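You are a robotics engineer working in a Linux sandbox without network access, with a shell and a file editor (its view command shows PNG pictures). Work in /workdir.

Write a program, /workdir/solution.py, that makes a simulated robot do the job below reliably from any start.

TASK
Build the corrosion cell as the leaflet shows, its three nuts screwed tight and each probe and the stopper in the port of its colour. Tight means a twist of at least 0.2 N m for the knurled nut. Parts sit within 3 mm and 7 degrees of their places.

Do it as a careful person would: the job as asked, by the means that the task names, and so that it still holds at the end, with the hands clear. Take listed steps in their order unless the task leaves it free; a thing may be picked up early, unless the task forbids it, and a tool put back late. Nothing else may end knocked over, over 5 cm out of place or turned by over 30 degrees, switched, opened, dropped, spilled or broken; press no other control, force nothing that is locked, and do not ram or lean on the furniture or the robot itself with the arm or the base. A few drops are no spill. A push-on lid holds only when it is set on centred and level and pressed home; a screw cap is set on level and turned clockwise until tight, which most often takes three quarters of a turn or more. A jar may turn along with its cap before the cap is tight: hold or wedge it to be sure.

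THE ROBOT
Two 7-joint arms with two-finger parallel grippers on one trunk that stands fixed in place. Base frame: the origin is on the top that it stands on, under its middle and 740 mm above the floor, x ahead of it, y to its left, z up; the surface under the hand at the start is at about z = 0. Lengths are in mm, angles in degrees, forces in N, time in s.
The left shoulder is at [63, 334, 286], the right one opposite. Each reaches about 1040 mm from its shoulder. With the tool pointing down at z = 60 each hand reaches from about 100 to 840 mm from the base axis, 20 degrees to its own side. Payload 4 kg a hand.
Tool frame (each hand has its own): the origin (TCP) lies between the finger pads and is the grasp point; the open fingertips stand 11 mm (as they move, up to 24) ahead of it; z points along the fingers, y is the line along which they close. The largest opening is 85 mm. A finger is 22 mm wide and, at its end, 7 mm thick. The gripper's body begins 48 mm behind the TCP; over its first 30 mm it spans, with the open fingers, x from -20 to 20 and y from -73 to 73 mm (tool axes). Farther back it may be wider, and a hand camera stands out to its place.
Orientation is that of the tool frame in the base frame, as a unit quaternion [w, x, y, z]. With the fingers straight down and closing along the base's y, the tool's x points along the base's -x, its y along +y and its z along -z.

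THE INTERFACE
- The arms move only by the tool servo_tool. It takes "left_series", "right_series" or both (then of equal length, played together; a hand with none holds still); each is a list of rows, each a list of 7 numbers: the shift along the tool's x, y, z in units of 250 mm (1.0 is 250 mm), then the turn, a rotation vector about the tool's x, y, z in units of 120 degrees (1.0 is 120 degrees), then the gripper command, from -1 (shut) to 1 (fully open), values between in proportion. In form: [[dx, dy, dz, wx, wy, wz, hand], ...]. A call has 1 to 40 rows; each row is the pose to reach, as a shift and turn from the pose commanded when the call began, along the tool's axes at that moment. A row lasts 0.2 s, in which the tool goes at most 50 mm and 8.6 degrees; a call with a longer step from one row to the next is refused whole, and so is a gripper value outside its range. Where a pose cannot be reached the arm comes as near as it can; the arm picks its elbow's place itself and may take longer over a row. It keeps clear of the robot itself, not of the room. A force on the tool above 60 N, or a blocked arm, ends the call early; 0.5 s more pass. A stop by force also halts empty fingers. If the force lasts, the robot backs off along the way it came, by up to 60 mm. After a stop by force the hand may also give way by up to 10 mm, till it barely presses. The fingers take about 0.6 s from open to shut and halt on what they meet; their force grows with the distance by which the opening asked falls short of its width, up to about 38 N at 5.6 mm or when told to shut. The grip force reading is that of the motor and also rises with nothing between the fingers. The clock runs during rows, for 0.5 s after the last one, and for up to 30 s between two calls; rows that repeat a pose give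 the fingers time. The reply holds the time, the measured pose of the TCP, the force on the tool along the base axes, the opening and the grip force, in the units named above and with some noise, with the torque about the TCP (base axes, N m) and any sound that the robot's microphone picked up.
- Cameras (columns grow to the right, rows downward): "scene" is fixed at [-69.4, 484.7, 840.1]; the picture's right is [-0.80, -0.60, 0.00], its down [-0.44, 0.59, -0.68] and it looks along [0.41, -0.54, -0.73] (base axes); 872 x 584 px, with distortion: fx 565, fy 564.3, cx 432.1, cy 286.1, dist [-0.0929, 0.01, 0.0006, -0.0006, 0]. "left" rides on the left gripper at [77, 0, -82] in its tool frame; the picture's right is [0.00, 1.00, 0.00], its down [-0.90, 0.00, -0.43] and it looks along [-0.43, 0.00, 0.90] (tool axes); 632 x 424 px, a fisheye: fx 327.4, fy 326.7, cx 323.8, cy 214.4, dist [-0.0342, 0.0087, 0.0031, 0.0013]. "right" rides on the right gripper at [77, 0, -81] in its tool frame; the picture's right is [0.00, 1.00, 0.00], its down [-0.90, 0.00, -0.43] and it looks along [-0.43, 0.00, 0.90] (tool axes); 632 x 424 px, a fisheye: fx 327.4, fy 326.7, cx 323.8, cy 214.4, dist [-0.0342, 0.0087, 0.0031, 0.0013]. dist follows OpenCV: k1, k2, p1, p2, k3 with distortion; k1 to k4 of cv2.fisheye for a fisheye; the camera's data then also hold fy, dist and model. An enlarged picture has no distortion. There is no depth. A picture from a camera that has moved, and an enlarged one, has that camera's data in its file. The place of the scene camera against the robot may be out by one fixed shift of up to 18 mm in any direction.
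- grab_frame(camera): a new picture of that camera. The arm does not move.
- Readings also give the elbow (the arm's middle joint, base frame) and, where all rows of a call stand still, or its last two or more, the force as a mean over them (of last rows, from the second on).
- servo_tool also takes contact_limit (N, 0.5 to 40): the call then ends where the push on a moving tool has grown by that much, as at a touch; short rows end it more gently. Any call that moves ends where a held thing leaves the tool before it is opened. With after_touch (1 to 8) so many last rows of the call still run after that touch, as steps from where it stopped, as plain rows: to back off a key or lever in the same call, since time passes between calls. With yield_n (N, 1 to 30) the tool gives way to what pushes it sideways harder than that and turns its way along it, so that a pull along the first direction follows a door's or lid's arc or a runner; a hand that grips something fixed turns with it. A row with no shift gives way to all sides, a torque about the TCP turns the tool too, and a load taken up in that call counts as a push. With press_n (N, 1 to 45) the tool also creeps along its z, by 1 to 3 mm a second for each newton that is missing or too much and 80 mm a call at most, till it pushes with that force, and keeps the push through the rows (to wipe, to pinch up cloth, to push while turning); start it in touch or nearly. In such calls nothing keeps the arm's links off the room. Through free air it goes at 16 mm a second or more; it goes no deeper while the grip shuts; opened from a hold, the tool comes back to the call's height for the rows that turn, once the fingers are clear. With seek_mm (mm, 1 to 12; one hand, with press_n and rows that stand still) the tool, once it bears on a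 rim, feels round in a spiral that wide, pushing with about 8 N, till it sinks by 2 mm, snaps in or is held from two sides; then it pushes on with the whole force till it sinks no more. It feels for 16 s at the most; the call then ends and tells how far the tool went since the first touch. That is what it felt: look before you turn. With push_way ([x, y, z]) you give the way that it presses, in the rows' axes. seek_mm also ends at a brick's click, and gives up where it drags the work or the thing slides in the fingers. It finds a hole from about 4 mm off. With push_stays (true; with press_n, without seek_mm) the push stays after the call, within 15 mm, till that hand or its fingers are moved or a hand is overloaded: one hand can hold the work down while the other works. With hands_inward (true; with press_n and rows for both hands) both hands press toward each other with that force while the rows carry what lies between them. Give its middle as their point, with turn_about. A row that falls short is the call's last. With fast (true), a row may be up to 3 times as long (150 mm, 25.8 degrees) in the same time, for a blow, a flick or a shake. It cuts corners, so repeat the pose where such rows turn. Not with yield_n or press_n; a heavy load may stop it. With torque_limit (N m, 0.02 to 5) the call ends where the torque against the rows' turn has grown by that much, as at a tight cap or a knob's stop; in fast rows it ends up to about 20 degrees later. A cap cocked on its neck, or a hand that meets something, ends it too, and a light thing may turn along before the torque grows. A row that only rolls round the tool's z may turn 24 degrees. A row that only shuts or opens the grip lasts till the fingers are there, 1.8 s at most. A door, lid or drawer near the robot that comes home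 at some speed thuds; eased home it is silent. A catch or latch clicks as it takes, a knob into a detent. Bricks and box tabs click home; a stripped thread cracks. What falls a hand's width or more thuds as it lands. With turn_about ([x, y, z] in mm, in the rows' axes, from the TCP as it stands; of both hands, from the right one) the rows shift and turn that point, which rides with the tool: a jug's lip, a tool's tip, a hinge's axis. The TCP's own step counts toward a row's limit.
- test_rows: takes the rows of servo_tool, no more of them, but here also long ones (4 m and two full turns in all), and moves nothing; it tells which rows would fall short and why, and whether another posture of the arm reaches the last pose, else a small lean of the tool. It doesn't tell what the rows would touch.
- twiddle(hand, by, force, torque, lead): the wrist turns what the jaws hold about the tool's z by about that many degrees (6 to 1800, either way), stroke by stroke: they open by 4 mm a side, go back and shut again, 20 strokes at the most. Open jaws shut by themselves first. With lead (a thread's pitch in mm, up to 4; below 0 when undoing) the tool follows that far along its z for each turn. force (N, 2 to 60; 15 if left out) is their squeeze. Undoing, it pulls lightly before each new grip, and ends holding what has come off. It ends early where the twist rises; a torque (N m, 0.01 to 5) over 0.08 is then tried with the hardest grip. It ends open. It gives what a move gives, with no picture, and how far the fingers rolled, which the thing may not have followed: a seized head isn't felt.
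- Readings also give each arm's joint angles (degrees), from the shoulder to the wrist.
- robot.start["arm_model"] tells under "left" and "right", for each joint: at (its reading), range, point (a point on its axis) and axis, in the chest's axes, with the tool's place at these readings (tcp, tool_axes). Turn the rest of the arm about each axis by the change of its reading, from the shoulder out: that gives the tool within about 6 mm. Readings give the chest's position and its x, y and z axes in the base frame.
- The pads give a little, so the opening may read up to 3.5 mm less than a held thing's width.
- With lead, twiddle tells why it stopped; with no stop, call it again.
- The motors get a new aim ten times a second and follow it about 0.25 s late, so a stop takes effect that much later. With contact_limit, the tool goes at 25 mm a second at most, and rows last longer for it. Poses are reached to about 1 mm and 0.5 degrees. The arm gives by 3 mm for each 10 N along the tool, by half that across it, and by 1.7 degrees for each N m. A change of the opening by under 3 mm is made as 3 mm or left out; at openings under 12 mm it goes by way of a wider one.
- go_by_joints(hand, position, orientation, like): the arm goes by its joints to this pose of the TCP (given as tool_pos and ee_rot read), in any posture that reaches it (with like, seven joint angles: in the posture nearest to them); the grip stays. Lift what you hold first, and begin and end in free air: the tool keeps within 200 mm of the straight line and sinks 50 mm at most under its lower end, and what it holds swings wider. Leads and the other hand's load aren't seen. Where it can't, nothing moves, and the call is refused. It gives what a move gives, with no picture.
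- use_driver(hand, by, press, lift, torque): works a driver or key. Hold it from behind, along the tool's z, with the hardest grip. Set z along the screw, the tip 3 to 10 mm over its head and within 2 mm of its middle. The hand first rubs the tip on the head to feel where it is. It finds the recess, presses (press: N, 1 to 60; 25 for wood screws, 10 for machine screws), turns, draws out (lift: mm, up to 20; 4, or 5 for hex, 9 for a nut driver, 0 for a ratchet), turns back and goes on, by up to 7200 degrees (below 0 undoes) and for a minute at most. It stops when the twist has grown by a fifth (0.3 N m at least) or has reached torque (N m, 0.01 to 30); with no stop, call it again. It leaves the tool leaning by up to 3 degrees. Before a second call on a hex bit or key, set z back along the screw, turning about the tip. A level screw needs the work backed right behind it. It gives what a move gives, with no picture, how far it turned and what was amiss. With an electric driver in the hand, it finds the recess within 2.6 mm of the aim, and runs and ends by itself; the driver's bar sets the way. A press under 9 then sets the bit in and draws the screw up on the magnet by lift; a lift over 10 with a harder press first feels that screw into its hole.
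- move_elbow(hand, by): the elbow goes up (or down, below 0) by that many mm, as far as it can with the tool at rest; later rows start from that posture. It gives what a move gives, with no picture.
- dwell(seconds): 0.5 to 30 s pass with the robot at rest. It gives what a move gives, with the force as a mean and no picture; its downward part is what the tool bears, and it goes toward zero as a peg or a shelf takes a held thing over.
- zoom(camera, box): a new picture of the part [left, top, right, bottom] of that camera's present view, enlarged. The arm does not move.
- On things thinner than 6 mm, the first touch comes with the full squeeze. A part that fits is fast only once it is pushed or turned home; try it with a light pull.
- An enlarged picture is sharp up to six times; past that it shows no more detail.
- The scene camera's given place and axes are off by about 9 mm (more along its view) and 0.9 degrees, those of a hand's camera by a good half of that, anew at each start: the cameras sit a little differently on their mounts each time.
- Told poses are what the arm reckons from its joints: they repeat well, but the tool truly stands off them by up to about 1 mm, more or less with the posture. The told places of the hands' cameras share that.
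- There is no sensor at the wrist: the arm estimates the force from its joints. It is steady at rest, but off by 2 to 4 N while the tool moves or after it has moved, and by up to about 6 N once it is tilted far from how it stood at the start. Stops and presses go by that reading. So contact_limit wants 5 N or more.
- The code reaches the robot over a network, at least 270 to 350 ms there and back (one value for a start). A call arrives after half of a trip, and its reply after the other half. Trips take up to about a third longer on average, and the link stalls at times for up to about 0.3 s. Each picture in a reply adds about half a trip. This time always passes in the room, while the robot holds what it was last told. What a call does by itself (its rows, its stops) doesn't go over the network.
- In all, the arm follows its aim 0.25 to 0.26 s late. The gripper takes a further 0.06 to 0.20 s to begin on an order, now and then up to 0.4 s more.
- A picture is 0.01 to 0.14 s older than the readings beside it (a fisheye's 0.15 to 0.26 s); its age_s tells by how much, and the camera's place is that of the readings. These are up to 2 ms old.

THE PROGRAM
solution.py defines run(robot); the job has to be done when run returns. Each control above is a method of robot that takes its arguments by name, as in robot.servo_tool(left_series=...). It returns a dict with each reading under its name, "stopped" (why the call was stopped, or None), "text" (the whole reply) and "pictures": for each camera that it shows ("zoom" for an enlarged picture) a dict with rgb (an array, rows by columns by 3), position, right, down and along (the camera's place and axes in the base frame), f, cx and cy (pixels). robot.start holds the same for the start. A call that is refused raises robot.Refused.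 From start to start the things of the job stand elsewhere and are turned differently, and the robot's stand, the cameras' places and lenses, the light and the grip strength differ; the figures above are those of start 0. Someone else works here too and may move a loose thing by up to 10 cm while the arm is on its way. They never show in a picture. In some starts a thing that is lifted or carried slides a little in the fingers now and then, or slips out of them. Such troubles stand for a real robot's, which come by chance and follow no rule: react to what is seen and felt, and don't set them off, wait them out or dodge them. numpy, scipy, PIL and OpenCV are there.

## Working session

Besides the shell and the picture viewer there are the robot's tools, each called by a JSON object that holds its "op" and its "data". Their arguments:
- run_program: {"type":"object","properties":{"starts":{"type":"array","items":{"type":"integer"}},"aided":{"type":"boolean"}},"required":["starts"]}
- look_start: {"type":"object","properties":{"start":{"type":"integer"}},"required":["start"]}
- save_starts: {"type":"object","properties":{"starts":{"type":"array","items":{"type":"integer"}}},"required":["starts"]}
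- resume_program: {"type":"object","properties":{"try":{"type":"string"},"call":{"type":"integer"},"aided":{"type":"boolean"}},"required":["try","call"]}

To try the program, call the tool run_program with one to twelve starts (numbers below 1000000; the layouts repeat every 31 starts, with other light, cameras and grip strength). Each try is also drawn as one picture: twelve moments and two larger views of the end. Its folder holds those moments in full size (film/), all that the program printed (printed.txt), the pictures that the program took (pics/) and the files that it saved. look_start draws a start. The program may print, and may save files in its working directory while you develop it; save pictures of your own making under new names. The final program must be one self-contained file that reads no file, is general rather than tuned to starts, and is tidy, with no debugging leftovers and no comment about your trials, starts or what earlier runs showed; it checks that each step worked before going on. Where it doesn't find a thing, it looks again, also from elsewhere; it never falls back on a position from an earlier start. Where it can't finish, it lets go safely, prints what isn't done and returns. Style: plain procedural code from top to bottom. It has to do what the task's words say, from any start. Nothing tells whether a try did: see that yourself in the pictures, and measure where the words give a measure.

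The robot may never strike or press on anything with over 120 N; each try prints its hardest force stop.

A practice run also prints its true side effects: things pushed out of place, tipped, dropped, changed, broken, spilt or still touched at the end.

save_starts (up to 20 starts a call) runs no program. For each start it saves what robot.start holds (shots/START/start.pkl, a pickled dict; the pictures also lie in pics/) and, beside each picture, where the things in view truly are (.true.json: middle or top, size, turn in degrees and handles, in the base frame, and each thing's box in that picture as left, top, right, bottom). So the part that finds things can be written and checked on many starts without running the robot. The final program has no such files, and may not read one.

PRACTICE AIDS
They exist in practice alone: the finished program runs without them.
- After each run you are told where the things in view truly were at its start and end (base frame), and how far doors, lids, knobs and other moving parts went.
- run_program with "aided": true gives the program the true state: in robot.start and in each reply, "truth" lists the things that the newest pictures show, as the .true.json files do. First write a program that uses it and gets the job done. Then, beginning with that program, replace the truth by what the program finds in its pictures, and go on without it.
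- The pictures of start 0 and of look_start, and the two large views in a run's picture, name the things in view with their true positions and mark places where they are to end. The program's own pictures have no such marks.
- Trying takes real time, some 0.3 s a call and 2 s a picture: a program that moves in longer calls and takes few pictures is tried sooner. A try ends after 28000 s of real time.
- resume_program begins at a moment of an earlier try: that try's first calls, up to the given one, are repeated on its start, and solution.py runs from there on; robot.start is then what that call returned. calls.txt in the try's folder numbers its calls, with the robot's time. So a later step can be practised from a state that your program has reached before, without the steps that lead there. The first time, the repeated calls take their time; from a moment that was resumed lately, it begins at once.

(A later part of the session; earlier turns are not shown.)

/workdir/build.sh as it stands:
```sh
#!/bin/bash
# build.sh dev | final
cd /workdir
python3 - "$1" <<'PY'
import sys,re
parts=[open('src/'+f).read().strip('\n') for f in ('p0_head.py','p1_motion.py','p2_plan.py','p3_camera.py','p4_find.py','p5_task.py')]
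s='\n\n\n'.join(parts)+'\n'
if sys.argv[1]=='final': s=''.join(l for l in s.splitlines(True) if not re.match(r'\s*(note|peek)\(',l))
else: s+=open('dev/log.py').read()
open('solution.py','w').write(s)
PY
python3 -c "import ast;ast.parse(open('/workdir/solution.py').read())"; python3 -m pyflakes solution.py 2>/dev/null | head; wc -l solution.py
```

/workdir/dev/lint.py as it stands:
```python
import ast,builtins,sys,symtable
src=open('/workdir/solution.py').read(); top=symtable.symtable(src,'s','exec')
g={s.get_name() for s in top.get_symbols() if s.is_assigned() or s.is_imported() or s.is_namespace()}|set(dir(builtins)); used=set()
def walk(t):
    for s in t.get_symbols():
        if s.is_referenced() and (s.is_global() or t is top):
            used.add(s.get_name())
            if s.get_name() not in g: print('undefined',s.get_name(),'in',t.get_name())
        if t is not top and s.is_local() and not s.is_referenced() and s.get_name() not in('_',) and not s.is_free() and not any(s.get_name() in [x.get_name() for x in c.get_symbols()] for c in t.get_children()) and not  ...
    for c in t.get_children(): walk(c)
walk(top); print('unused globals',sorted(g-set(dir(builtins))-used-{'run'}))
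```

```bash
cd /workdir && cat src/p2_plan.py
```

```text
# ---------------------------------------------------------------- choosing grips that reach and touch nothing

def beads(points, radius=0.0):
    points = np.asarray(points, float)
    return np.column_stack([points, np.full(len(points), radius)])


def body(thing):
    """A thing's upper surface, as beads: rows of x, y, z and radius."""
    if thing.kind == "base":
        side = np.linspace(-PLATE_HALF, PLATE_HALF, 15)
        studs = [STUD_RADIUS * spoke(a) + z * UP for a in STUD_BEARINGS for z in np.arange(STUD_TOP - 3, 14, -6)]
        parts = [beads(grid(side, side, [PLATE_TOP])), beads(circle(58.5, 22, 60), 3), beads(studs, 3)]
    elif thing.kind == "holder":
        x, y = HOLDER_HALF
        parts = [beads(grid(np.linspace(-x, x, 21), np.linspace(-y, y, 15), [HOLDER_TOP])),
                 beads(grid(np.linspace(-x, x, 15), [-y, y], [20, 40, 60, 80])),
                 beads(grid([-x, x], np.linspace(-y, y, 11), [20, 40, 60, 80])),
                 beads(grid(np.linspace(-x, x, 21), [-y - 4, y + 4], [4]))]
    elif thing.kind == "leaflet":
        panel = grid(np.linspace(-LEAFLET_HALF, LEAFLET_HALF, 29), np.linspace(0, LEAFLET_DEPTH, 23), [0])
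        parts = [beads(panel + np.outer(panel[:, 1], UP) * LEAFLET_TOP / LEAFLET_DEPTH, 2 + 4 * panel[:, 1] / LEAFLET_DEPTH)]
    elif thing.kind == "lid":
        rim = lid_rim(LID_THICKNESS, 60)
        parts = [beads(rim), beads(rim * [0.6, 0.6, 1]), beads(circle(BOSS_RADIUS, SHAPES["lid"].height, 12))]
    else:
        shape = SHAPES[thing.kind]
        top = shape.height + (8 if thing.kind == "probe" else 0)
        parts = [beads(circle(shape.radius, z, int(shape.radius) + 4)) for z in np.arange(top, 0, -20)]
    rows = np.vstack(parts)
    return np.column_stack([on(thing, rows[:, :3]), rows[:, 3]])


def robot_body():
    """The trunk between the arms, and the arms' own columns."""
    pole = np.linspace([0, 0, 105], [-180, 0, 800], 50)
    plate = grid(np.linspace(-118, 76, 21), np.linspace(-32, 32, 7), [88, 112])
    parts = [beads(pole, 21), beads(plate, 3), beads(grid([0], [0], np.arange(0, 70, 10)), 54)]
    for x, y, z in SHOULDER.values():
        parts += [beads(grid([x], [y], np.arange(0, z, 15)), 51), beads([[x, y, z]], 76)]
    return np.vstack(parts)


def obstacles(without=()):
    return np.vstack([robot_body()] + [body(thing) for name, thing in state.things.items() if name not in without])


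def hand_boxes(width):
    """The hand in its own frame, as the low and high corners of boxes."""
    half, tip = width / 2, fingertip(width)
    span = 64 + width / 8
    return np.array([
        [[-11, half, tip - 12], [11, half + 8, tip]],
        [[-11, -half - 8, tip - 12], [11, -half, tip]],
        [[-11, half, tip - 45], [11, half + 13, tip - 12]],
        [[-11, -half - 13, tip - 45], [11, -half, tip - 12]],
        [[-19, 0.7 * half, -60], [19, half + 33, tip - 41]],
        [[-19, -half - 33, -60], [19, -0.7 * half, tip - 41]],
        [[-20, -span, -100], [20, span, -55]],
        [[-38, -42, -330], [38, 42, -82]],
        [[-54, -20, -118], [-30, 20, -82]],
        [[30, -16, -125], [104, 16, -78]],
        [[30, -50, -165], [82, 50, -138]],
    ], float)


def room(boxes, p, R, rows):
    """The least distance from boxes that ride on the tool to these beads, up to 40 mm."""
    local = (rows[:, :3] - p) @ R
    low, high = boxes[:, 0].min(0), boxes[:, 1].max(0)
    near = (np.abs(local - (low + high) / 2) < (high - low) / 2 + rows[:, 3:] + 40).all(1)
    outside = np.maximum(np.maximum(boxes[:, :1] - local[near], local[near] - boxes[:, 1:]), 0)
    return (np.linalg.norm(outside, axis=2) - rows[near, 3]).min(initial=40.0)


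def lowest_points(boxes, p, R):
    return p[2] + np.minimum(boxes[:, 0] * R[2], boxes[:, 1] * R[2]).sum(1)


def clears_table(p, R):
    """Whether all of the hand but the fingers stays well above the table."""
    return lowest_points(hand_boxes(40)[4:], p, R).min() > 18


def clearance(p, R, width, way, rows):
    """The least distance from the hand to these beads as it comes down, and then along way to the pose."""
    boxes = hand_boxes(width)
    rows = rows[rows[:, 2] + rows[:, 3] > lowest_points(boxes, p, R).min() - 1]
    offsets = [back * way for back in (0, 35, 80, HOVER)] + [HOVER * way + up * UP for up in (70, 150)]
    return min(room(boxes, p + offset, R, rows) for offset in offsets)


def forearm_room(hand, p, R):
    """The least distance from the forearm to the leaflet, the one thing that stands as high, less the elbow's sway."""
    wrist = wrist_of(hand, p, R)
    if SHOULDER[hand][2] + wrist[2] > LEAFLET_TOP + 60:
        return math.inf
    elbow = turn(spoke(bearing(wrist) + 90), posture(hand, p, R)[1]) @ (UPPER_ARM * UP)
    forearm = SHOULDER[hand] + np.linspace(elbow, wrist, 12)
    return np.linalg.norm(forearm[:, None] - body(state.things["leaflet"])[:, :3], axis=2).min() - FOREARM_RADIUS - 20


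def strain(hand, p, R):
    """How awkward a pose is for the arm; infinite where it is out of reach."""
    distance = np.linalg.norm(wrist_of(hand, p, R))
    if not 258 < distance < 700:
        return math.inf
    joints, twist = posture(hand, p, R), twist_of(hand, p, R)
    swing_angle, _, _, _, roll, bend, spin = np.abs(joints)
    if joints[5] < -15:  # The wrist gets there by rolling round, not by bending back.
        roll, spin = 180 - roll, 180 - spin
    if swing_angle > 150 or bend > 110 or roll > 135 or abs(twist) > 165:
        return math.inf
    twist_when_upright = twist + wrap(bearing(wrist_of(hand, p, R)) - bearing(p - SHOULDER[hand]))
    near_limits = 2 * max(0, spin - 140, abs(twist) - 150, abs(twist_when_upright) - 150) + max(0, bend - 95)
    return (spin / 60) ** 2 + (roll / 40) ** 2 + near_limits + max(0, 310 - distance, distance - 630) / 5


def pose_cost(hand, p, R, width, way, rows):
    cost = strain(hand, p, R)
    if math.isinf(cost):
        return cost
    least = min(clearance(p, R, width, way, rows), *(forearm_room(hand, p + back * way, R) for back in (0, HOVER)))
    return math.inf if least < 3 else cost + 60 / least


def new_grip(kind, lean=0.0, tip=0.0, side=1, aside=0.0):
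    """A way to hold a thing.

    tip: the change of lean on the way; side: of the tube's axis; aside: off the pads' middle; play: of the open fingers.
    """
    return SimpleNamespace(lean=lean, tip=tip, side=side, aside=aside, width=SHAPES[kind].width, play=20.0, makeshift=False)


def makeshift_grips(thing, lean):
    """Ways to get a lying thing out of a tight place: the pads skew to its axis, or on its rod. along: where on its axis."""
    shape, rod = SHAPES[thing.kind], rod_of(thing.name)
    ways = [(skew, shape.height / 2, np.abs(spoke(skew)) @ [shape.width, shape.height, 0]) for skew in SKEWS.get(thing.kind, ())]
    ways += [(skew, -along, 2 * ROD_RADIUS + 0.4 * abs(skew)) for along in np.arange(rod - 8, 12, -20) for skew in (0, 20, -20)]
    ways += [(90, (shape.height - rod) / 2, shape.height + rod)] if 0 < rod < 30 else []
    return [SimpleNamespace(lean=lean, tip=0.0, side=1, width=float(width), play=11.0, makeshift=True, skew=skew, along=along)
            for skew, along, width in ways]


def grip_pose(thing, heading, grip):
    """Where the tool stands when it holds a thing, the pads clear of what it rests on now and after the tip."""
    shape, R, axis = SHAPES[thing.kind], tool_axes(heading, grip.lean), thing.axes[:, 2]
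    gap = 3.0 if thing.kind == "disc" and grip.lean else shape.gap
    pad, on_rod = np.array([11 * R[:, 0], 8 * R[:, 2]]), grip.makeshift and grip.along < 0
    if grip.makeshift:
        pinch = on(thing, grip.along * UP) - (shape.radius - 12) * R[:, 2]
    else:
        pinch = thing.at + R @ [grip.aside, grip.side * shape.wall, 0] + (gap + np.abs(pad @ axis).sum()) * axis
    for up in (UP, R @ tool_axes(heading, grip.lean + grip.tip)[2]):
        floor = on(thing, -rod_of(thing.name) * UP) @ up - 2 if on_rod else underside(thing, up) + 2.5
        pinch = pinch + max(0.0, floor + np.abs(pad @ up).sum() - pinch @ up) * up
    return pinch - (fingertip(grip.width) - 8) * R[:, 2], R


def hold_on(thing, p, R):
    """A thing's place and axes in the tool's frame."""
    return SimpleNamespace(at=R.T @ (thing.at - p), axes=R.T @ thing.axes)


def pose_at(goal, hold, heading, grip):
    """The tool's pose that has a held thing level at its goal."""
    R = tool_axes(heading, grip.lean + grip.tip)
    R = righting(R @ hold.axes[:, 2]) @ R
    return goal.at - R @ hold.at, R


def way_in(kind, R):
    """Probes are approached and left straight from above, everything else along the fingers."""
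    return UP if kind == "probe" else -R[:, 2]


def snags(thing, way, rows):
    """Whether a thing that is drawn off along a slanting way runs into these beads."""
    shape = SHAPES[thing.kind]
    local = (rows[:, :3] - middle_of(thing) - np.outer([30, 60, 90, HOVER], way)[:, None]) @ thing.axes
    inside = (np.hypot(local[..., 0], local[..., 1]) - shape.radius < rows[:, 3] + 3) & (np.abs(local[..., 2]) - shape.height / 2 < rows[:, 3] + 3)
    return way[2] < 0.999 and inside.any()


def pose_costs(hand, thing, poses, width, rows):
    """What speaks against each of these poses of a hand at a thing. A propped thing is best taken across its slope."""
    p, R = poses[0]
    rows = rows[np.hypot(*(rows[:, :2] - p[:2]).T) < 260 + 2 * SHAPES[thing.kind].wall + 450 * math.hypot(*R[:2, 2])]
    costs = np.array([pose_cost(hand, p, R, min(width, 85), way_in(thing.kind, R), rows) for p, R in poses])
    costs += [40 * (cost < math.inf and snags(thing, way_in(thing.kind, R), rows)) for cost, (_, R) in zip(costs, poses)]
    return costs + [100 * (lie_of(thing) != 90) * abs(thing.axes[:, 2] @ R[:, 1]) for _, R in poses]


def facings(thing):
    """The headings at which the pads can close across a thing, each set with the thing's tilt toward them."""
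    if lie_of(thing) != 90:
        return [(HEADINGS, lie_of(thing))]
    azimuth, tilt = np.array([bearing(thing.axes[:, 2])]), tilt_of(thing)
    return [(azimuth, tilt), (azimuth + 180, -tilt)]


def grips(thing, goal, leans):
    """The ways to take a thing and have it lie as at goal, the plainest first: cost, grip, first and last headings."""
    kind, shape, options = thing.kind, SHAPES[thing.kind], []
    for (firsts, before), (lasts, after), lean in itertools.product(facings(thing), facings(goal), leans):
        tip = wrap(after - before)
        cost = max(abs(lean), abs(lean + tip)) + max(0, tip) / 3 * (kind == "probe")
        if abs(tip) < 120 and abs(wrap(lean - before)) <= shape.slant:
            options += [(cost, new_grip(kind, lean, tip, side), firsts, lasts) for side in ((1, -1) if shape.wall else (1,))]
        if kind in ("disc", "cap", "nut") and not tip and lean in LEANS[:7]:
            options += [(cost + 50, new_grip(kind, lean, aside=aside), firsts, lasts) for aside in (6, -6)]
        if lie_of(thing) == lie_of(goal) == 90 and abs(tip) < 20 and lean in LEANS:
            options += [(abs(lean) + (20 if grip.skew == 90 else 60), grip, firsts + grip.skew, lasts + grip.skew)
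                        for grip in makeshift_grips(thing, lean)]
    return sorted(options, key=lambda option: option[0])


def plan_carry(thing, goal, leans, shunned=()):
    """The cheapest way for one hand to take a thing and set it down at goal, or None."""
    rows, keyed = obstacles([thing.name]), goal.seat and thing.kind == "lid"
    best = None
    for askew, grip, firsts, lasts in grips(thing, goal, leans):
        if cost_of(best) < askew + 12:
            break
        lasts = lasts + (wrap(yaw_of(goal) - yaw_of(thing)) if keyed else 0.0)
        taking = [grip_pose(thing, heading, grip) for heading in firsts]
        for hand in HANDS if clears_table(*taking[0]) else ():
            take = pose_costs(hand, thing, taking, grip.width + grip.play, rows)
            for earlier in shunned:
                if (earlier.hand, earlier.lean) == (hand, grip.lean):
                    take[np.abs(wrap(firsts - earlier.take)) < 25] += 15
            hold = hold_on(thing, *taking[np.argmin(take)])
            if np.isinf(take).all() or not clears_table(*pose_at(goal, hold, lasts[0], grip)):
                continue
            leave = pose_costs(hand, goal, [pose_at(goal, hold, heading, grip) for heading in lasts], grip.width + 12, rows)
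            i = np.argmin(take + leave if keyed else take)
            j = i if keyed else np.argmin(leave)
            if askew + take[i] + leave[j] < cost_of(best):
                best = SimpleNamespace(**vars(grip), hand=hand, take=firsts[i], leave=lasts[j], goal=goal, cost=askew + take[i] + leave[j])
    return best


def cost_of(plan):
    return plan.cost if plan else math.inf


def as_goal(thing, seat=False):
    """A goal is the thing as it is to end. Its entry is how far it goes into something on the way there."""
    entry = ENTRY[thing.kind] if seat and thing.kind in ENTRY else 0.0 if lie_of(thing) else rod_of(thing.name)
    return SimpleNamespace(**{**vars(thing), "entry": entry, "seat": seat})


def off_table(at):
    """How far a place lies outside that part of the table on which the kit and the robot stand."""
    return (state.table @ [at[0], at[1], 1]).max()


def resting_goals(name, lie=0):
    """Ways to put a thing down on the bare table so that it can be taken again: first roomy places that both hands reach."""
    rows, shape = obstacles([name]), SHAPES[state.things[name].kind]
    rows = rows[rows[:, 2] - rows[:, 3] < 200]
    radius = math.hypot(shape.radius, shape.height / 2 + rod_of(name)) if lie == 90 else shape.radius
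    places = []
    for at in grid(np.arange(130, 521, 20), np.arange(-480, 481, 20), [0]):
        free = (np.hypot(*(rows[:, :2] - at[:2]).T) - rows[:, 3]).min() - radius
        near, far = sorted(apart(at, SHOULDER[hand]) for hand in HANDS)
        if free > 15 and off_table(at) < -radius and near > 200:
            places.append((min(free, 90) - 0.1 * abs(near - 400) - 100 * (far > 660), at))
    chosen = []
    for _, at in sorted(places, key=lambda place: -place[0]):
        if all(apart(at, other) > 50 for other in chosen):
            chosen.append(at)
    return [as_goal(laid(name, at, lie, yaw)) for at in chosen[:8] for yaw in (range(0, 360, 45) if lie == 90 else [0])]


def plan_righting(thing, seat, shunned):
    """Plans the next step for a thing that has fallen over: to upright, or to lie where it can be set upright."""
    uprights = [seat] if thing.kind == "probe" else resting_goals(thing.name)[:3]

    def to_upright(start, shunned=()):
        return min([plan_carry(start, goal, TIPPING_LEANS, shunned) for goal in uprights], key=cost_of, default=None)

    best = to_upright(thing, shunned)
    least, tippable = cost_of(best), lie_of(thing) == 90 or tilt_of(thing) > 172
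    for k, goal in enumerate(resting_goals(thing.name, 90) if tippable else ()):
        if least < 100 + 2 * k:
            break
        first = plan_carry(thing, goal, TIPPING_LEANS, shunned)
        onward = min(cost_of(first and to_upright(goal)), 110 if lie_of(thing) == 180 else math.inf)  # Lying, it can still be turned.
        cost = max(cost_of(first), onward) + 25
        if cost < least:
            best, least = first, cost
    if not best and lie_of(thing) == 180:
        best = min([plan_carry(thing, goal, LEANS, shunned) for goal in resting_goals(thing.name, 180)[:2]], key=cost_of, default=None)
    return best


def plan_move(name, seat, shunned):
    """Plans the way to the seat; where no upright grip does it, the way to a resting place on the table."""
    thing = state.things[name]
    if name in ("disc", "tube") and lie_of(thing) == 90:  # Their two ends are alike.
        plans = [(plan_righting(end, seat, shunned), end) for end in (thing, upended(thing))]
        best, state.things[name] = min(plans, key=lambda pair: cost_of(pair[0]) + 100 * bool(pair[0] and lie_of(pair[0].goal)))
        return best
    if tilt_of(thing) > 4:
        return plan_righting(thing, seat, shunned)
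    if thing.kind == "probe":
        return plan_carry(thing, seat, LEANS[:7], shunned)
    best = plan_carry(thing, seat, (0,), shunned)
    least = cost_of(best)
    for goal in resting_goals(name) if least > 35 else ():
        goal.axes = thing.axes
        onward = plan_carry(goal, seat, (0,))
        first = plan_carry(thing, goal, LEANS, shunned) if cost_of(onward) + 15 < least else None
        if first and max(first.cost - abs(first.lean), onward.cost) + 15 < least:
            best, least = first, max(first.cost - abs(first.lean), onward.cost) + 15
        if least < 45 and not best.goal.seat:
            break
    return best or plan_carry(thing, seat, LEANS[:5], shunned)


def plan_stance(name):
    """The hand, the middle heading and the sweep to either side with which a nut on its stud can be turned."""
    grip = new_grip("nut")
    poses, rows = [grip_pose(state.things[name], heading, grip) for heading in HEADINGS], obstacles([name])
    costs = {hand: pose_costs(hand, state.things[name], poses, grip.width + 16, rows) for hand in HANDS}
    options = []
    for hand in HANDS:
        for tens in (9, 7, 5, 3):
            worst = ndimage.maximum_filter1d(costs[hand], 2 * tens + 1, mode="wrap")
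            options.append((worst.min() + 4 * (9 - tens), hand, HEADINGS[np.argmin(worst)], 10.0 * tens))
    cost, hand, heading, sweep = min(options)
    if math.isinf(cost):
        raise Unfinished(f"no hand can turn the {name}")
    return SimpleNamespace(**vars(grip), hand=hand, heading=heading, sweep=sweep)


def rim_pose(nut, push):
    """Where the tool stands when the ends of its shut pads bear on a nut's rim, ready to push it round."""
    outward = spoke(push.way + 90)
    R = turn(np.cross(UP, outward), 12) @ tool_axes(push.heading)
    rim = nut.at + SHAPES["nut"].height * UP + (SHAPES["nut"].radius - 2) * outward - 7 * spoke(push.way)
    return rim - fingertip(0) * R[:, 2], R


def plan_push(name):
    """The hand, its heading and the way to push a nut's rim.

    A push toward the cell's middle is least apt to tip it. An outstretched arm pushes well only away from its shoulder.
    """
    nut, rows, options = state.things[name], obstacles([name]), []
    for hand, astray, facing in itertools.product(HANDS, range(-75, 76, 15), (0, 180)):
        way = bearing(state.things["base"].at - nut.at) + astray
        push = SimpleNamespace(hand=hand, way=way, heading=way + facing)
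        p, R = rim_pose(nut, push)
        stretch, inward = max(0.0, apart(p, SHOULDER[hand]) - 400), 1 - spoke(way) @ spoke(bearing(p - SHOULDER[hand]))
        push.cost = pose_cost(hand, p + 20 * UP, R, 0, UP, rows) + (astray / 25) ** 2 + stretch * inward / 40
        options.append(push)
    best = min(options, key=cost_of)
    if math.isinf(best.cost):
        raise Unfinished(f"no hand can tighten the {name}")
    return best


def overflown(poses, rows):
    """At how many of these poses the tool stands over one of these beads."""
    return sum((np.hypot(*(rows[:, :2] - p[:2]).T) - rows[:, 3]).min() < 35 for p, _ in poses)


def route(hand, first, last, bow=0.0):
    """Poses from one pose to another at its height. The wrist goes straight, but for a bow and the arm's own column."""
    wrists = [wrist_of(hand, *pose) for pose in (first, last)]
    (a0, a1), (r0, r1) = [bearing(wrist) for wrist in wrists], [math.hypot(*wrist[:2]) for wrist in wrists]
    t0, t1 = [twist_of(hand, *pose) for pose in (first, last)]
    lean0, lean1 = [turn(UP, -heading_of(R)) @ R for _, R in (first, last)]
    span, poses = (a1 - a0) / 180, [first]
    for s in np.linspace(0.125, 1, 8):
        chord = max(np.sinc(span), 0.0) / (np.sinc(span * (1 - s)) * (1 - s) / r0 + np.sinc(span * s) * s / r1)
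        radius = r1 if s == 1 else max(chord + bow * math.sin(math.pi * s), min(r0, r1, 230))
        azimuth = a0 + s * (a1 - a0)
        R = turn(UP, azimuth + t0 + s * (t1 - t0)) @ turn(rotvec(lean1 @ lean0.T), s) @ lean0
        p = level_with(SHOULDER[hand] + radius * spoke(azimuth) + WRIST_TO_TCP * R[:, 2], first[0][2])
        poses += steps(poses[-1], within_reach(hand, p, R), 36)
    return poses[1:]
```

```bash
cd /workdir && export OMP_NUM_THREADS=1 && ./build.sh dev && python3 dev/lint.py | grep -v "unused local"; timeout 500 python3 dev/t_dry.py 0 4 6 7 11 15 2>&1 | tail -30
```

```text
2026 solution.py
unused globals []
0 8s cpu, 1126s 424 calls <third n r 35 -40 42> 
4 44s cpu, 1106s 418 calls <third n r -55 90 159>|third n c7.2 z224 b0|<second  r 8 -20 26>|<port st l -8 -100 21>|<gas tub l -15 -80 27> {('take', 350, -10, 60, 180), ('set_opening', 320, -20, 50, -180), ('carry', 390, -10, 70, 180), ('take', 350, -20, 60, 180), ('take', 390, -10, 70, 180), ('carry', 410, -10, 90, 170), ('take', 340, -20, 60, 180), ('carry', 400, -10, 80, 170), ('take', 380, -10, 70, 180), ('take', 370, -10, 60, 180), ('carry', 260, 160, -30, 170), ('carry', 260, 180, -30, 180), ('travel', 380, -10, 70, 170), ('take', 340, -20, 50, -180), ('travel', 400, -10, 70, 180), ('carry', 400, -10, 90, 170), ('travel', 370, -10, 70, 170), ('take', 330, -20, 50, -180), ('carry', 390, -10, 80, 170), ('take', 320, -20, 50, -180), ('take', 360, -10, 60, 180)}
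6 6s cpu, 1067s 409 calls <cap l 35 90 43>|cap c4.6 z161 b140 
7 6s cpu, 1084s 413 calls <disc l 35 50 48> 
11 8s cpu, 1231s 475 calls  
15 7s cpu, 1110s 420 calls <cap l 35 50 39> 
```

```bash
cd /workdir && cat src/p3_camera.py
```

```text
# ---------------------------------------------------------------- the hand cameras

def mount(view, correction):
    """Sets a view's camera pose from the tool's pose and a correction of the mount (a shift and a turn)."""
    view.eye = view.p + view.R @ (CAMERA_PLACE + correction[:3])
    view.axes = view.R @ turn(correction[3:6], 1) @ CAMERA_AXES


def make_view(hand, picture, p, width):
    axes = Rotation.from_matrix(np.array([picture["right"], picture["down"], picture["along"]]).T).as_matrix()
    view = SimpleNamespace(hand=hand, picture=picture, p=np.array(p, float), R=axes @ CAMERA_AXES.T, width=width)
    view.rgb = cv2.GaussianBlur(picture["rgb"].astype(np.float32), (0, 0), 0.7)
    mount(view, state.mounts[hand])
    return view


def look(hand):
    ask("dwell", seconds=0.5)
    picture = ask("grab_frame", camera=hand)["pictures"][hand]
    return make_view(hand, picture, tool_pose(hand)[0], opening(hand))


def project(view, points):
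    """Pixels of points in the base frame, by the fisheye model."""
    picture, v = view.picture, (points - view.eye) @ view.axes
    r = np.maximum(np.hypot(v[..., 0], v[..., 1]), 1e-9)
    angle = np.arctan2(r, v[..., 2])
    scale = angle * np.polyval([*picture["dist"][::-1], 1.0], angle ** 2) / r
    return v[..., :2] * scale[..., None] * [picture["f"], picture["fy"]] + [picture["cx"] - 0.5, picture["cy"] - 0.5]


def sample(image, pixels):
    """Values of an image at a two-dimensional array of pixels."""
    return cv2.remap(image, pixels.astype(np.float32), None, cv2.INTER_LINEAR, borderMode=cv2.BORDER_REPLICATE)


def in_frame(view, pixels):
    rows, columns = view.rgb.shape[:2]
    middle = np.array([columns, rows]) / 2
    return (np.abs(pixels - middle) < middle - 4).all(-1) & (np.linalg.norm(pixels - middle, axis=-1) < 1.03 * view.picture["f"])


def solids(thing):
    """The opaque convex pieces of a thing, each as its corners."""
    if thing.kind == "base":
        pieces = [grid([-PLATE_HALF, PLATE_HALF], [-PLATE_HALF, PLATE_HALF], [0, PLATE_TOP])]
        pieces += [STUD_RADIUS * spoke(a) + drum(3.5, PLATE_TOP, STUD_TOP, 6) for a in STUD_BEARINGS]
    elif thing.kind == "holder":
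        pieces = [grid(*np.outer(HOLDER_HALF, [-1, 1]), [0, HOLDER_TOP])]
    elif thing.kind == "leaflet":
        ends = [-LEAFLET_HALF, LEAFLET_HALF]
        pieces = [np.vstack([grid(ends, [0], [0]), grid(ends, [LEAFLET_DEPTH], [0, LEAFLET_TOP])])]
    elif thing.kind == "lid":
        pieces = [np.vstack([lid_rim(z, 24) for z in (0, LID_THICKNESS)]), drum(BOSS_RADIUS, LID_THICKNESS, SHAPES["lid"].height, 12)]
    else:
        pieces = [] if thing.kind == "tube" else [drum(SHAPES[thing.kind].radius + 0.5, 0, SHAPES[thing.kind].height, 12)]
    return [on(thing, piece) for piece in pieces]


def hand_solids(view):
    margin = 1.5 if state.calibrated[view.hand] else 9.0
    return [view.p + grid(*zip(low - margin, high + margin)) @ view.R.T for low, high in hand_boxes(view.width)[:7]]


def robot_solids():
    pieces = [drum(48, 0, 60, 10), grid([-118, 74], [-30, 30], [85, 110]),
              np.vstack([circle(19, 105, 8), circle(19, 800, 8) - [180, 0, 0]])]
    return pieces + [drum(50, 0, 335, 10) + shoulder * [1, 1, 0] for shoulder in SHOULDER.values()]


def hidden(points, eye, pieces):
    """Which points lie behind one of these convex pieces, seen from the eye."""
    result = np.zeros(len(points), bool)
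    rays = eye - points
    lengths = np.linalg.norm(rays, axis=1)
    for corners in pieces:
        middle = corners.mean(0)
        off_ray = np.linalg.norm(np.cross(eye - middle, rays), axis=1) / lengths
        near = np.flatnonzero(~result & (off_ray < np.linalg.norm(corners - middle, axis=1).max()))
        if len(near):
            planes = np.unique(ConvexHull(corners).equations.round(6), axis=0)
            rate = rays[near] @ planes[:, :3].T + 1e-12
            crossing = -(points[near] @ planes[:, :3].T + planes[:, 3]) / rate
            enters = np.maximum(np.where(rate < 0, crossing, -np.inf).max(1), 1.5 / lengths[near])
            result[near] = enters < np.minimum(np.where(rate > 0, crossing, np.inf).min(1), 1.0)
    return result


def known_solids(without):
    return [piece for name, thing in state.things.items() if name not in without for piece in solids(thing)]


def visible(view, points, without=()):
    """Which points a view shows, with the hand, the robot and the other known things in the way."""
    pieces = hand_solids(view) + robot_solids() + known_solids(without)
    return in_frame(view, project(view, points)) & ~hidden(points, view.eye, pieces)


# ---------------------------------------------------------------- fitting a thing's edges to a picture

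def ring_edge(radius, z, middle=(0.0, 0.0, 0.0)):
    """Edges are rows of a point and the edge's direction there."""
    count = int(np.clip(3 * radius, 16, 90))
    angles = np.arange(count) * 360.0 / count
    return np.hstack([radius * spoke(angles) + z * UP + middle, spoke(angles + 90)])


def line_edge(a, b, count):
    a, b = np.asarray(a, float), np.asarray(b, float)
    return np.hstack([a + np.outer((np.arange(count) + 0.5) / count, b - a), np.tile((b - a) / np.linalg.norm(b - a), (count, 1))])


def loop_edge(corners, count):
    return np.vstack([line_edge(a, b, count) for a, b in zip(corners, np.roll(corners, -1, axis=0))])


def facing(edge, eye):
    """The part of an anticlockwise level outline whose wall is turned to the eye."""
    return edge[(np.cross(edge[:, 3:], UP) * (eye - edge[:, :3])).sum(1) > 0]


def flank_edges(radius, low, high, eye):
    """The two lines along which an upright cylinder curves out of sight."""
    distance = math.hypot(eye[0], eye[1])
    if distance < 1.3 * radius:
        return []
    feet = radius * spoke(bearing(eye) + np.array([-1, 1]) * math.degrees(math.acos(radius / distance)))
    return [line_edge(foot + low * UP, foot + high * UP, int(np.clip((high - low) / 3, 3, 14))) for foot in feet]


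def drum_edges(radius, low, high, eye):
    """The flanks and the two rims that an upright cylinder shows to an eye."""
    top, foot = ring_edge(radius, high), ring_edge(radius, low)
    return flank_edges(radius, low, high, eye) + [top if eye[2] > high else facing(top, eye), foot if eye[2] < low else facing(foot, eye)]


def round_outline(thing, eye):
    """The edges of a disc, a cap, a nut or a probe. A hub or a rod shows only where it has fallen over."""
    kind, radius, height = thing.kind, SHAPES[thing.kind].radius, SHAPES[thing.kind].height
    if thing.in_port:
        return drum_edges(radius, height - 9, height, eye)[:-1]
    head = (radius, HUB_HEIGHT if kind == "nut" else 0.0, height)
    edges = drum_edges(*head, eye)
    if kind in ("nut", "probe") and lie_of(thing):
        stem = (HUB_RADIUS, 0.0, HUB_HEIGHT) if kind == "nut" else (ROD_RADIUS, -rod_of(thing.name), 0.0)
        pairs = (np.vstack(edges), stem), (np.vstack(drum_edges(*stem, eye)), head)
        edges = [rows[~hidden(rows[:, :3], eye, [drum(*other, 16)])] for rows, other in pairs]
    if kind in BORES and eye[2] > height:
        edges += [ring_edge(BORES[kind], height)]
    if kind in BORES and eye[2] < -0.7 * math.hypot(eye[0], eye[1]):
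        edges += [ring_edge(*ring) for ring in RECESSES[kind]]
    return edges


def outline(thing, eye):
    """The edges that a thing shows to an eye, both in the thing's own frame."""
    square = np.array([[-1, -1, 0], [1, -1, 0], [1, 1, 0], [-1, 1, 0]], float)
    if thing.kind == "base":
        rim = loop_edge(square * PLATE_HALF, 30)
        edges = [rim + [0, 0, PLATE_TOP, 0, 0, 0], facing(rim, eye), ring_edge(RING_RADIUS, RING_TOP)]
    elif thing.kind == "holder":
        edges = [loop_edge(square * [*HOLDER_HALF, 0] + HOLDER_TOP * UP, 25)]
    elif thing.kind == "leaflet":
        edges = [loop_edge(np.array([[-LEAFLET_HALF, 0, 0], [LEAFLET_HALF, 0, 0], [LEAFLET_HALF, LEAFLET_DEPTH, LEAFLET_TOP],
                                     [-LEAFLET_HALF, LEAFLET_DEPTH, LEAFLET_TOP]]), 40)]
    elif thing.kind == "lid":
        radius = SHAPES["lid"].radius
        half = math.sqrt(radius ** 2 - LID_FLAT ** 2)
        rim = ring_edge(radius, LID_THICKNESS)
        rim = np.vstack([rim[rim[:, 1] > -LID_FLAT], line_edge([-half, -LID_FLAT, LID_THICKNESS], [half, -LID_FLAT, LID_THICKNESS], 18)])
        edges = [rim, ring_edge(PAINT_RADIUS, SHAPES["lid"].height)]
        edges += [ring_edge(PAINT_RADIUS, LID_THICKNESS, PORT_RADIUS * spoke(port)) for _, _, port in PROBES.values() if port]
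        edges += [ring_edge(STUD_HOLE, LID_THICKNESS, STUD_RADIUS * spoke(stud)) for stud in STUD_BEARINGS]
        edges = [edge + [0, 0, PAINT_RISE, 0, 0, 0] for edge in edges]
    elif thing.kind == "tube":
        outer, height = SHAPES["tube"].radius, SHAPES["tube"].height
        edges = [ring_edge(radius, z) for radius in (outer, TUBE_BORE) for z in (0, height)] + flank_edges(outer, 0, height, eye)
    else:
        edges = round_outline(thing, eye)
    return np.vstack(edges)


def edge_profiles(view, points, directions, reach):
    """Across each edge point, the picture's change of colour per pixel, in half-pixel steps out to reach."""
    pixels = project(view, points)
    along = project(view, points + 0.5 * directions) - pixels
    along /= np.maximum(np.linalg.norm(along, axis=1, keepdims=True), 1e-9)
    across = along[:, ::-1] * [1, -1]
    steps = np.arange(-2 * reach - 1, 2 * reach + 2) / 2
    places = pixels[:, None] + steps[:, None] * across[:, None]
    colours = sum(sample(view.rgb, places + k * along[:, None]) for k in (-1.5, 0, 1.5)) / 3
    gain = max(1.0, 135 / math.exp(state.table_tone[view.hand][0]))  # For a dark picture.
    change = gain * np.linalg.norm(colours[:, 2:] - colours[:, :-2], axis=2)
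    return pixels, across, ndimage.gaussian_filter1d(change, 1.0, axis=1)


def sureness(change):
    return change ** 2 / (change ** 2 + 5.0 ** 2)


def find_edges(view, points, directions):
    """The picture's edge next to each edge point: its pixel, its normal and how sure it is."""
    pixels, across, change = edge_profiles(view, points, directions, 3)
    before, here, after = change[:, :-2], change[:, 1:-1], change[:, 2:]
    steps = np.arange(-5, 6) / 2
    merit = np.where((here > before) & (here >= after), here / (1 + (steps / 1.5) ** 2), 0)
    best = np.arange(len(points)), merit.argmax(1)
    bend = np.minimum(before[best] - 2 * here[best] + after[best], -1e-6)
    offset = steps[best[1]] + np.clip(0.25 * (before[best] - after[best]) / bend, -0.25, 0.25)
    return pixels + offset[:, None] * across, across, sureness(here[best]) * (merit[best] > 0)


def nudged(thing, freedoms, amounts, pivot):
    """A copy of a thing, shifted and turned about the pivot by these amounts of its freedoms."""
    twist = amounts @ np.array([freedom.way for freedom in freedoms])
    R, result = turn(twist[3:], 1), copy_of(thing)
    result.at, result.axes = pivot + R @ (thing.at - pivot) + twist[:3], R @ thing.axes
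    return result


def shift(way, search, spread=50.0):
    """A freedom of a fit: how far to search along it, and how far the thing is expected to stray."""
    return SimpleNamespace(way=np.r_[way, 0, 0, 0], search=search, spread=spread)


def swivel(axis, search, spread=50.0):
    return SimpleNamespace(way=np.r_[0, 0, 0, axis], search=search, spread=spread)


def seen_edges(thing, view):
    """The edges of a thing that a view can show, in the thing's frame, and their share of all its edges."""
    edges = outline(thing, thing.axes.T @ (view.eye - thing.at))
    points = on(thing, edges[:, :3])
    shown = visible(view, points, [thing.name])
    if thing.kind in ("base", "lid"):
        shown &= ~hidden(points, view.eye, solids(thing)[1:])
    return edges[shown], shown.mean()


def fit_edges(thing, views, freedoms, pivot=None):
    """Moves a copy of a thing along its freedoms until its edges lie on those in the pictures.

    The copy's support is the share of its visible edges that the pictures bear out; its count tells how many are visible.
    """
    pivot = thing.at if pivot is None else pivot
    seen = [(view, *seen_edges(thing, view)) for view in views]
    seen = [(view, edges) for view, edges, share in seen if share > 0.15]
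    amounts, unit = np.zeros(len(freedoms)), np.eye(len(freedoms))
    if not seen:
        return SimpleNamespace(**{**vars(thing), "support": 0.0, "count": 0})

    def pixels_at(trial):
        moved = nudged(thing, freedoms, trial, pivot)
        return np.vstack([project(view, on(moved, edges[:, :3])) for view, edges in seen])

    def slopes_at(trial, across):
        return np.stack([((pixels_at(trial + 0.1 * e) - pixels_at(trial)) * across).sum(1) * 10 for e in unit], 1)

    def gather(function, trial, *extra):
        moved = nudged(thing, freedoms, trial, pivot)
        found = [function(view, on(moved, edges[:, :3]), edges[:, 3:] @ moved.axes.T, *extra) for view, edges in seen]
        return [np.concatenate(column) for column in zip(*found)]

    search, spread = np.array([[freedom.search, freedom.spread] for freedom in freedoms], float).T
    slopes = slopes_at(amounts, gather(edge_profiles, amounts, 1)[1])
    reach = int(min((np.abs(slopes) @ search).max(), 60)) + 2
    change = gather(edge_profiles, amounts, reach)[2]
    merit = np.sqrt(np.maximum(change - ndimage.uniform_filter1d(change, 21, axis=1), 0).clip(0, 25))
    counts = np.clip(np.ceil(search * np.abs(slopes).max(0)), 0, (12, 12, 12, 8, 4, 2, 2)[np.count_nonzero(search)]).astype(int)
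    merit = ndimage.gaussian_filter1d(merit, max(0.5, (search * np.abs(slopes).max(0) / np.maximum(counts, 1)).max()), axis=1)
    trials = np.stack(np.meshgrid(*[np.arange(-n, n + 1) * s / max(n, 1) for s, n in zip(search, counts)]), -1).reshape(-1, len(freedoms))
    columns = np.rint(2 * (trials @ slopes.T + reach)).astype(int).clip(0, 4 * reach)
    scores = merit[np.arange(len(merit)), columns].mean(1)
    amounts = trials[np.argmax(scores * np.exp(-0.02 * ((trials / spread) ** 2).sum(1)))]
    for _ in range(4):
        found, across, sure = gather(find_edges, amounts)
        for _ in range(2):
            miss, slopes = ((found - pixels_at(amounts)) * across).sum(1), slopes_at(amounts, across)
            weights = sure / (1 + (miss / 0.6) ** 2) * 40 / len(miss)
            normal = slopes.T @ (weights[:, None] * slopes) + np.diag(spread ** -2)
            amounts = amounts + np.linalg.solve(normal, slopes.T @ (weights * miss) - amounts / spread ** 2)
    result = nudged(thing, freedoms, amounts, pivot)
    result.support, result.count = float((sure * (np.abs(miss) < 1.0)).mean()), len(miss)
    return result


def sliding(thing, search, search_turn=4.0):
    """The freedoms of a thing on a level surface."""
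    keyed = thing.kind in ("lid", *FIXTURES) or lie_of(thing) == 90
    return [shift([1, 0, 0], search), shift([0, 1, 0], search)] + [swivel(UP, search_turn, search_turn + 1)] * keyed


def fit_mount(hand, views):
    """Finds how the camera truly sits on a hand, from its views of the base, and tells whether they agree."""
    base = state.things["base"]
    freedoms, spread = sliding(base, 0), np.array([6, 6, 6, 0.6, 0.6, 0.6])
    fits = [fit_edges(fit_edges(base, [view], sliding(base, 20) + [shift(UP, 0, 8)]), [view],
                      sliding(base, 3, 1) + [shift(UP, 6, 8)]) for view in views]
    pairs = [(view, fit) for view, fit in zip(views, fits) if fit.support > 0.4]
    if len(pairs) < 4:
        return False
    x = np.r_[state.mounts[hand], 0, 0, 0]
    for _ in range(3):
        matches = []
        for view, fit in pairs:
            edges = seen_edges(fit, view)[0]
            matches.append((view, edges[:, :3], *find_edges(view, on(fit, edges[:, :3]), edges[:, 3:] @ fit.axes.T)))

        def misses(trial):
            moved, rows = nudged(base, freedoms, trial[6:], base.at), [trial[:6] / spread]
            for view, points, found, across, sure in matches:
                mount(view, trial[:6])
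                rows.append(sure * ((found - project(view, on(moved, points))) * across).sum(1))
            return np.concatenate(rows)

        x = least_squares(misses, least_squares(misses, x, loss="soft_l1").x, loss="cauchy", f_scale=0.6).x
        miss = np.median(np.abs(misses(x)))
        pairs = [(view, nudged(base, freedoms, x[6:], base.at)) for view, _ in pairs]
    if miss > 0.6:
        return False
    state.mounts[hand], state.calibrated[hand], state.things["base"] = x[:6], True, pairs[0][1]
    note("mount", hand, miss, len(pairs), x)
    return True
```

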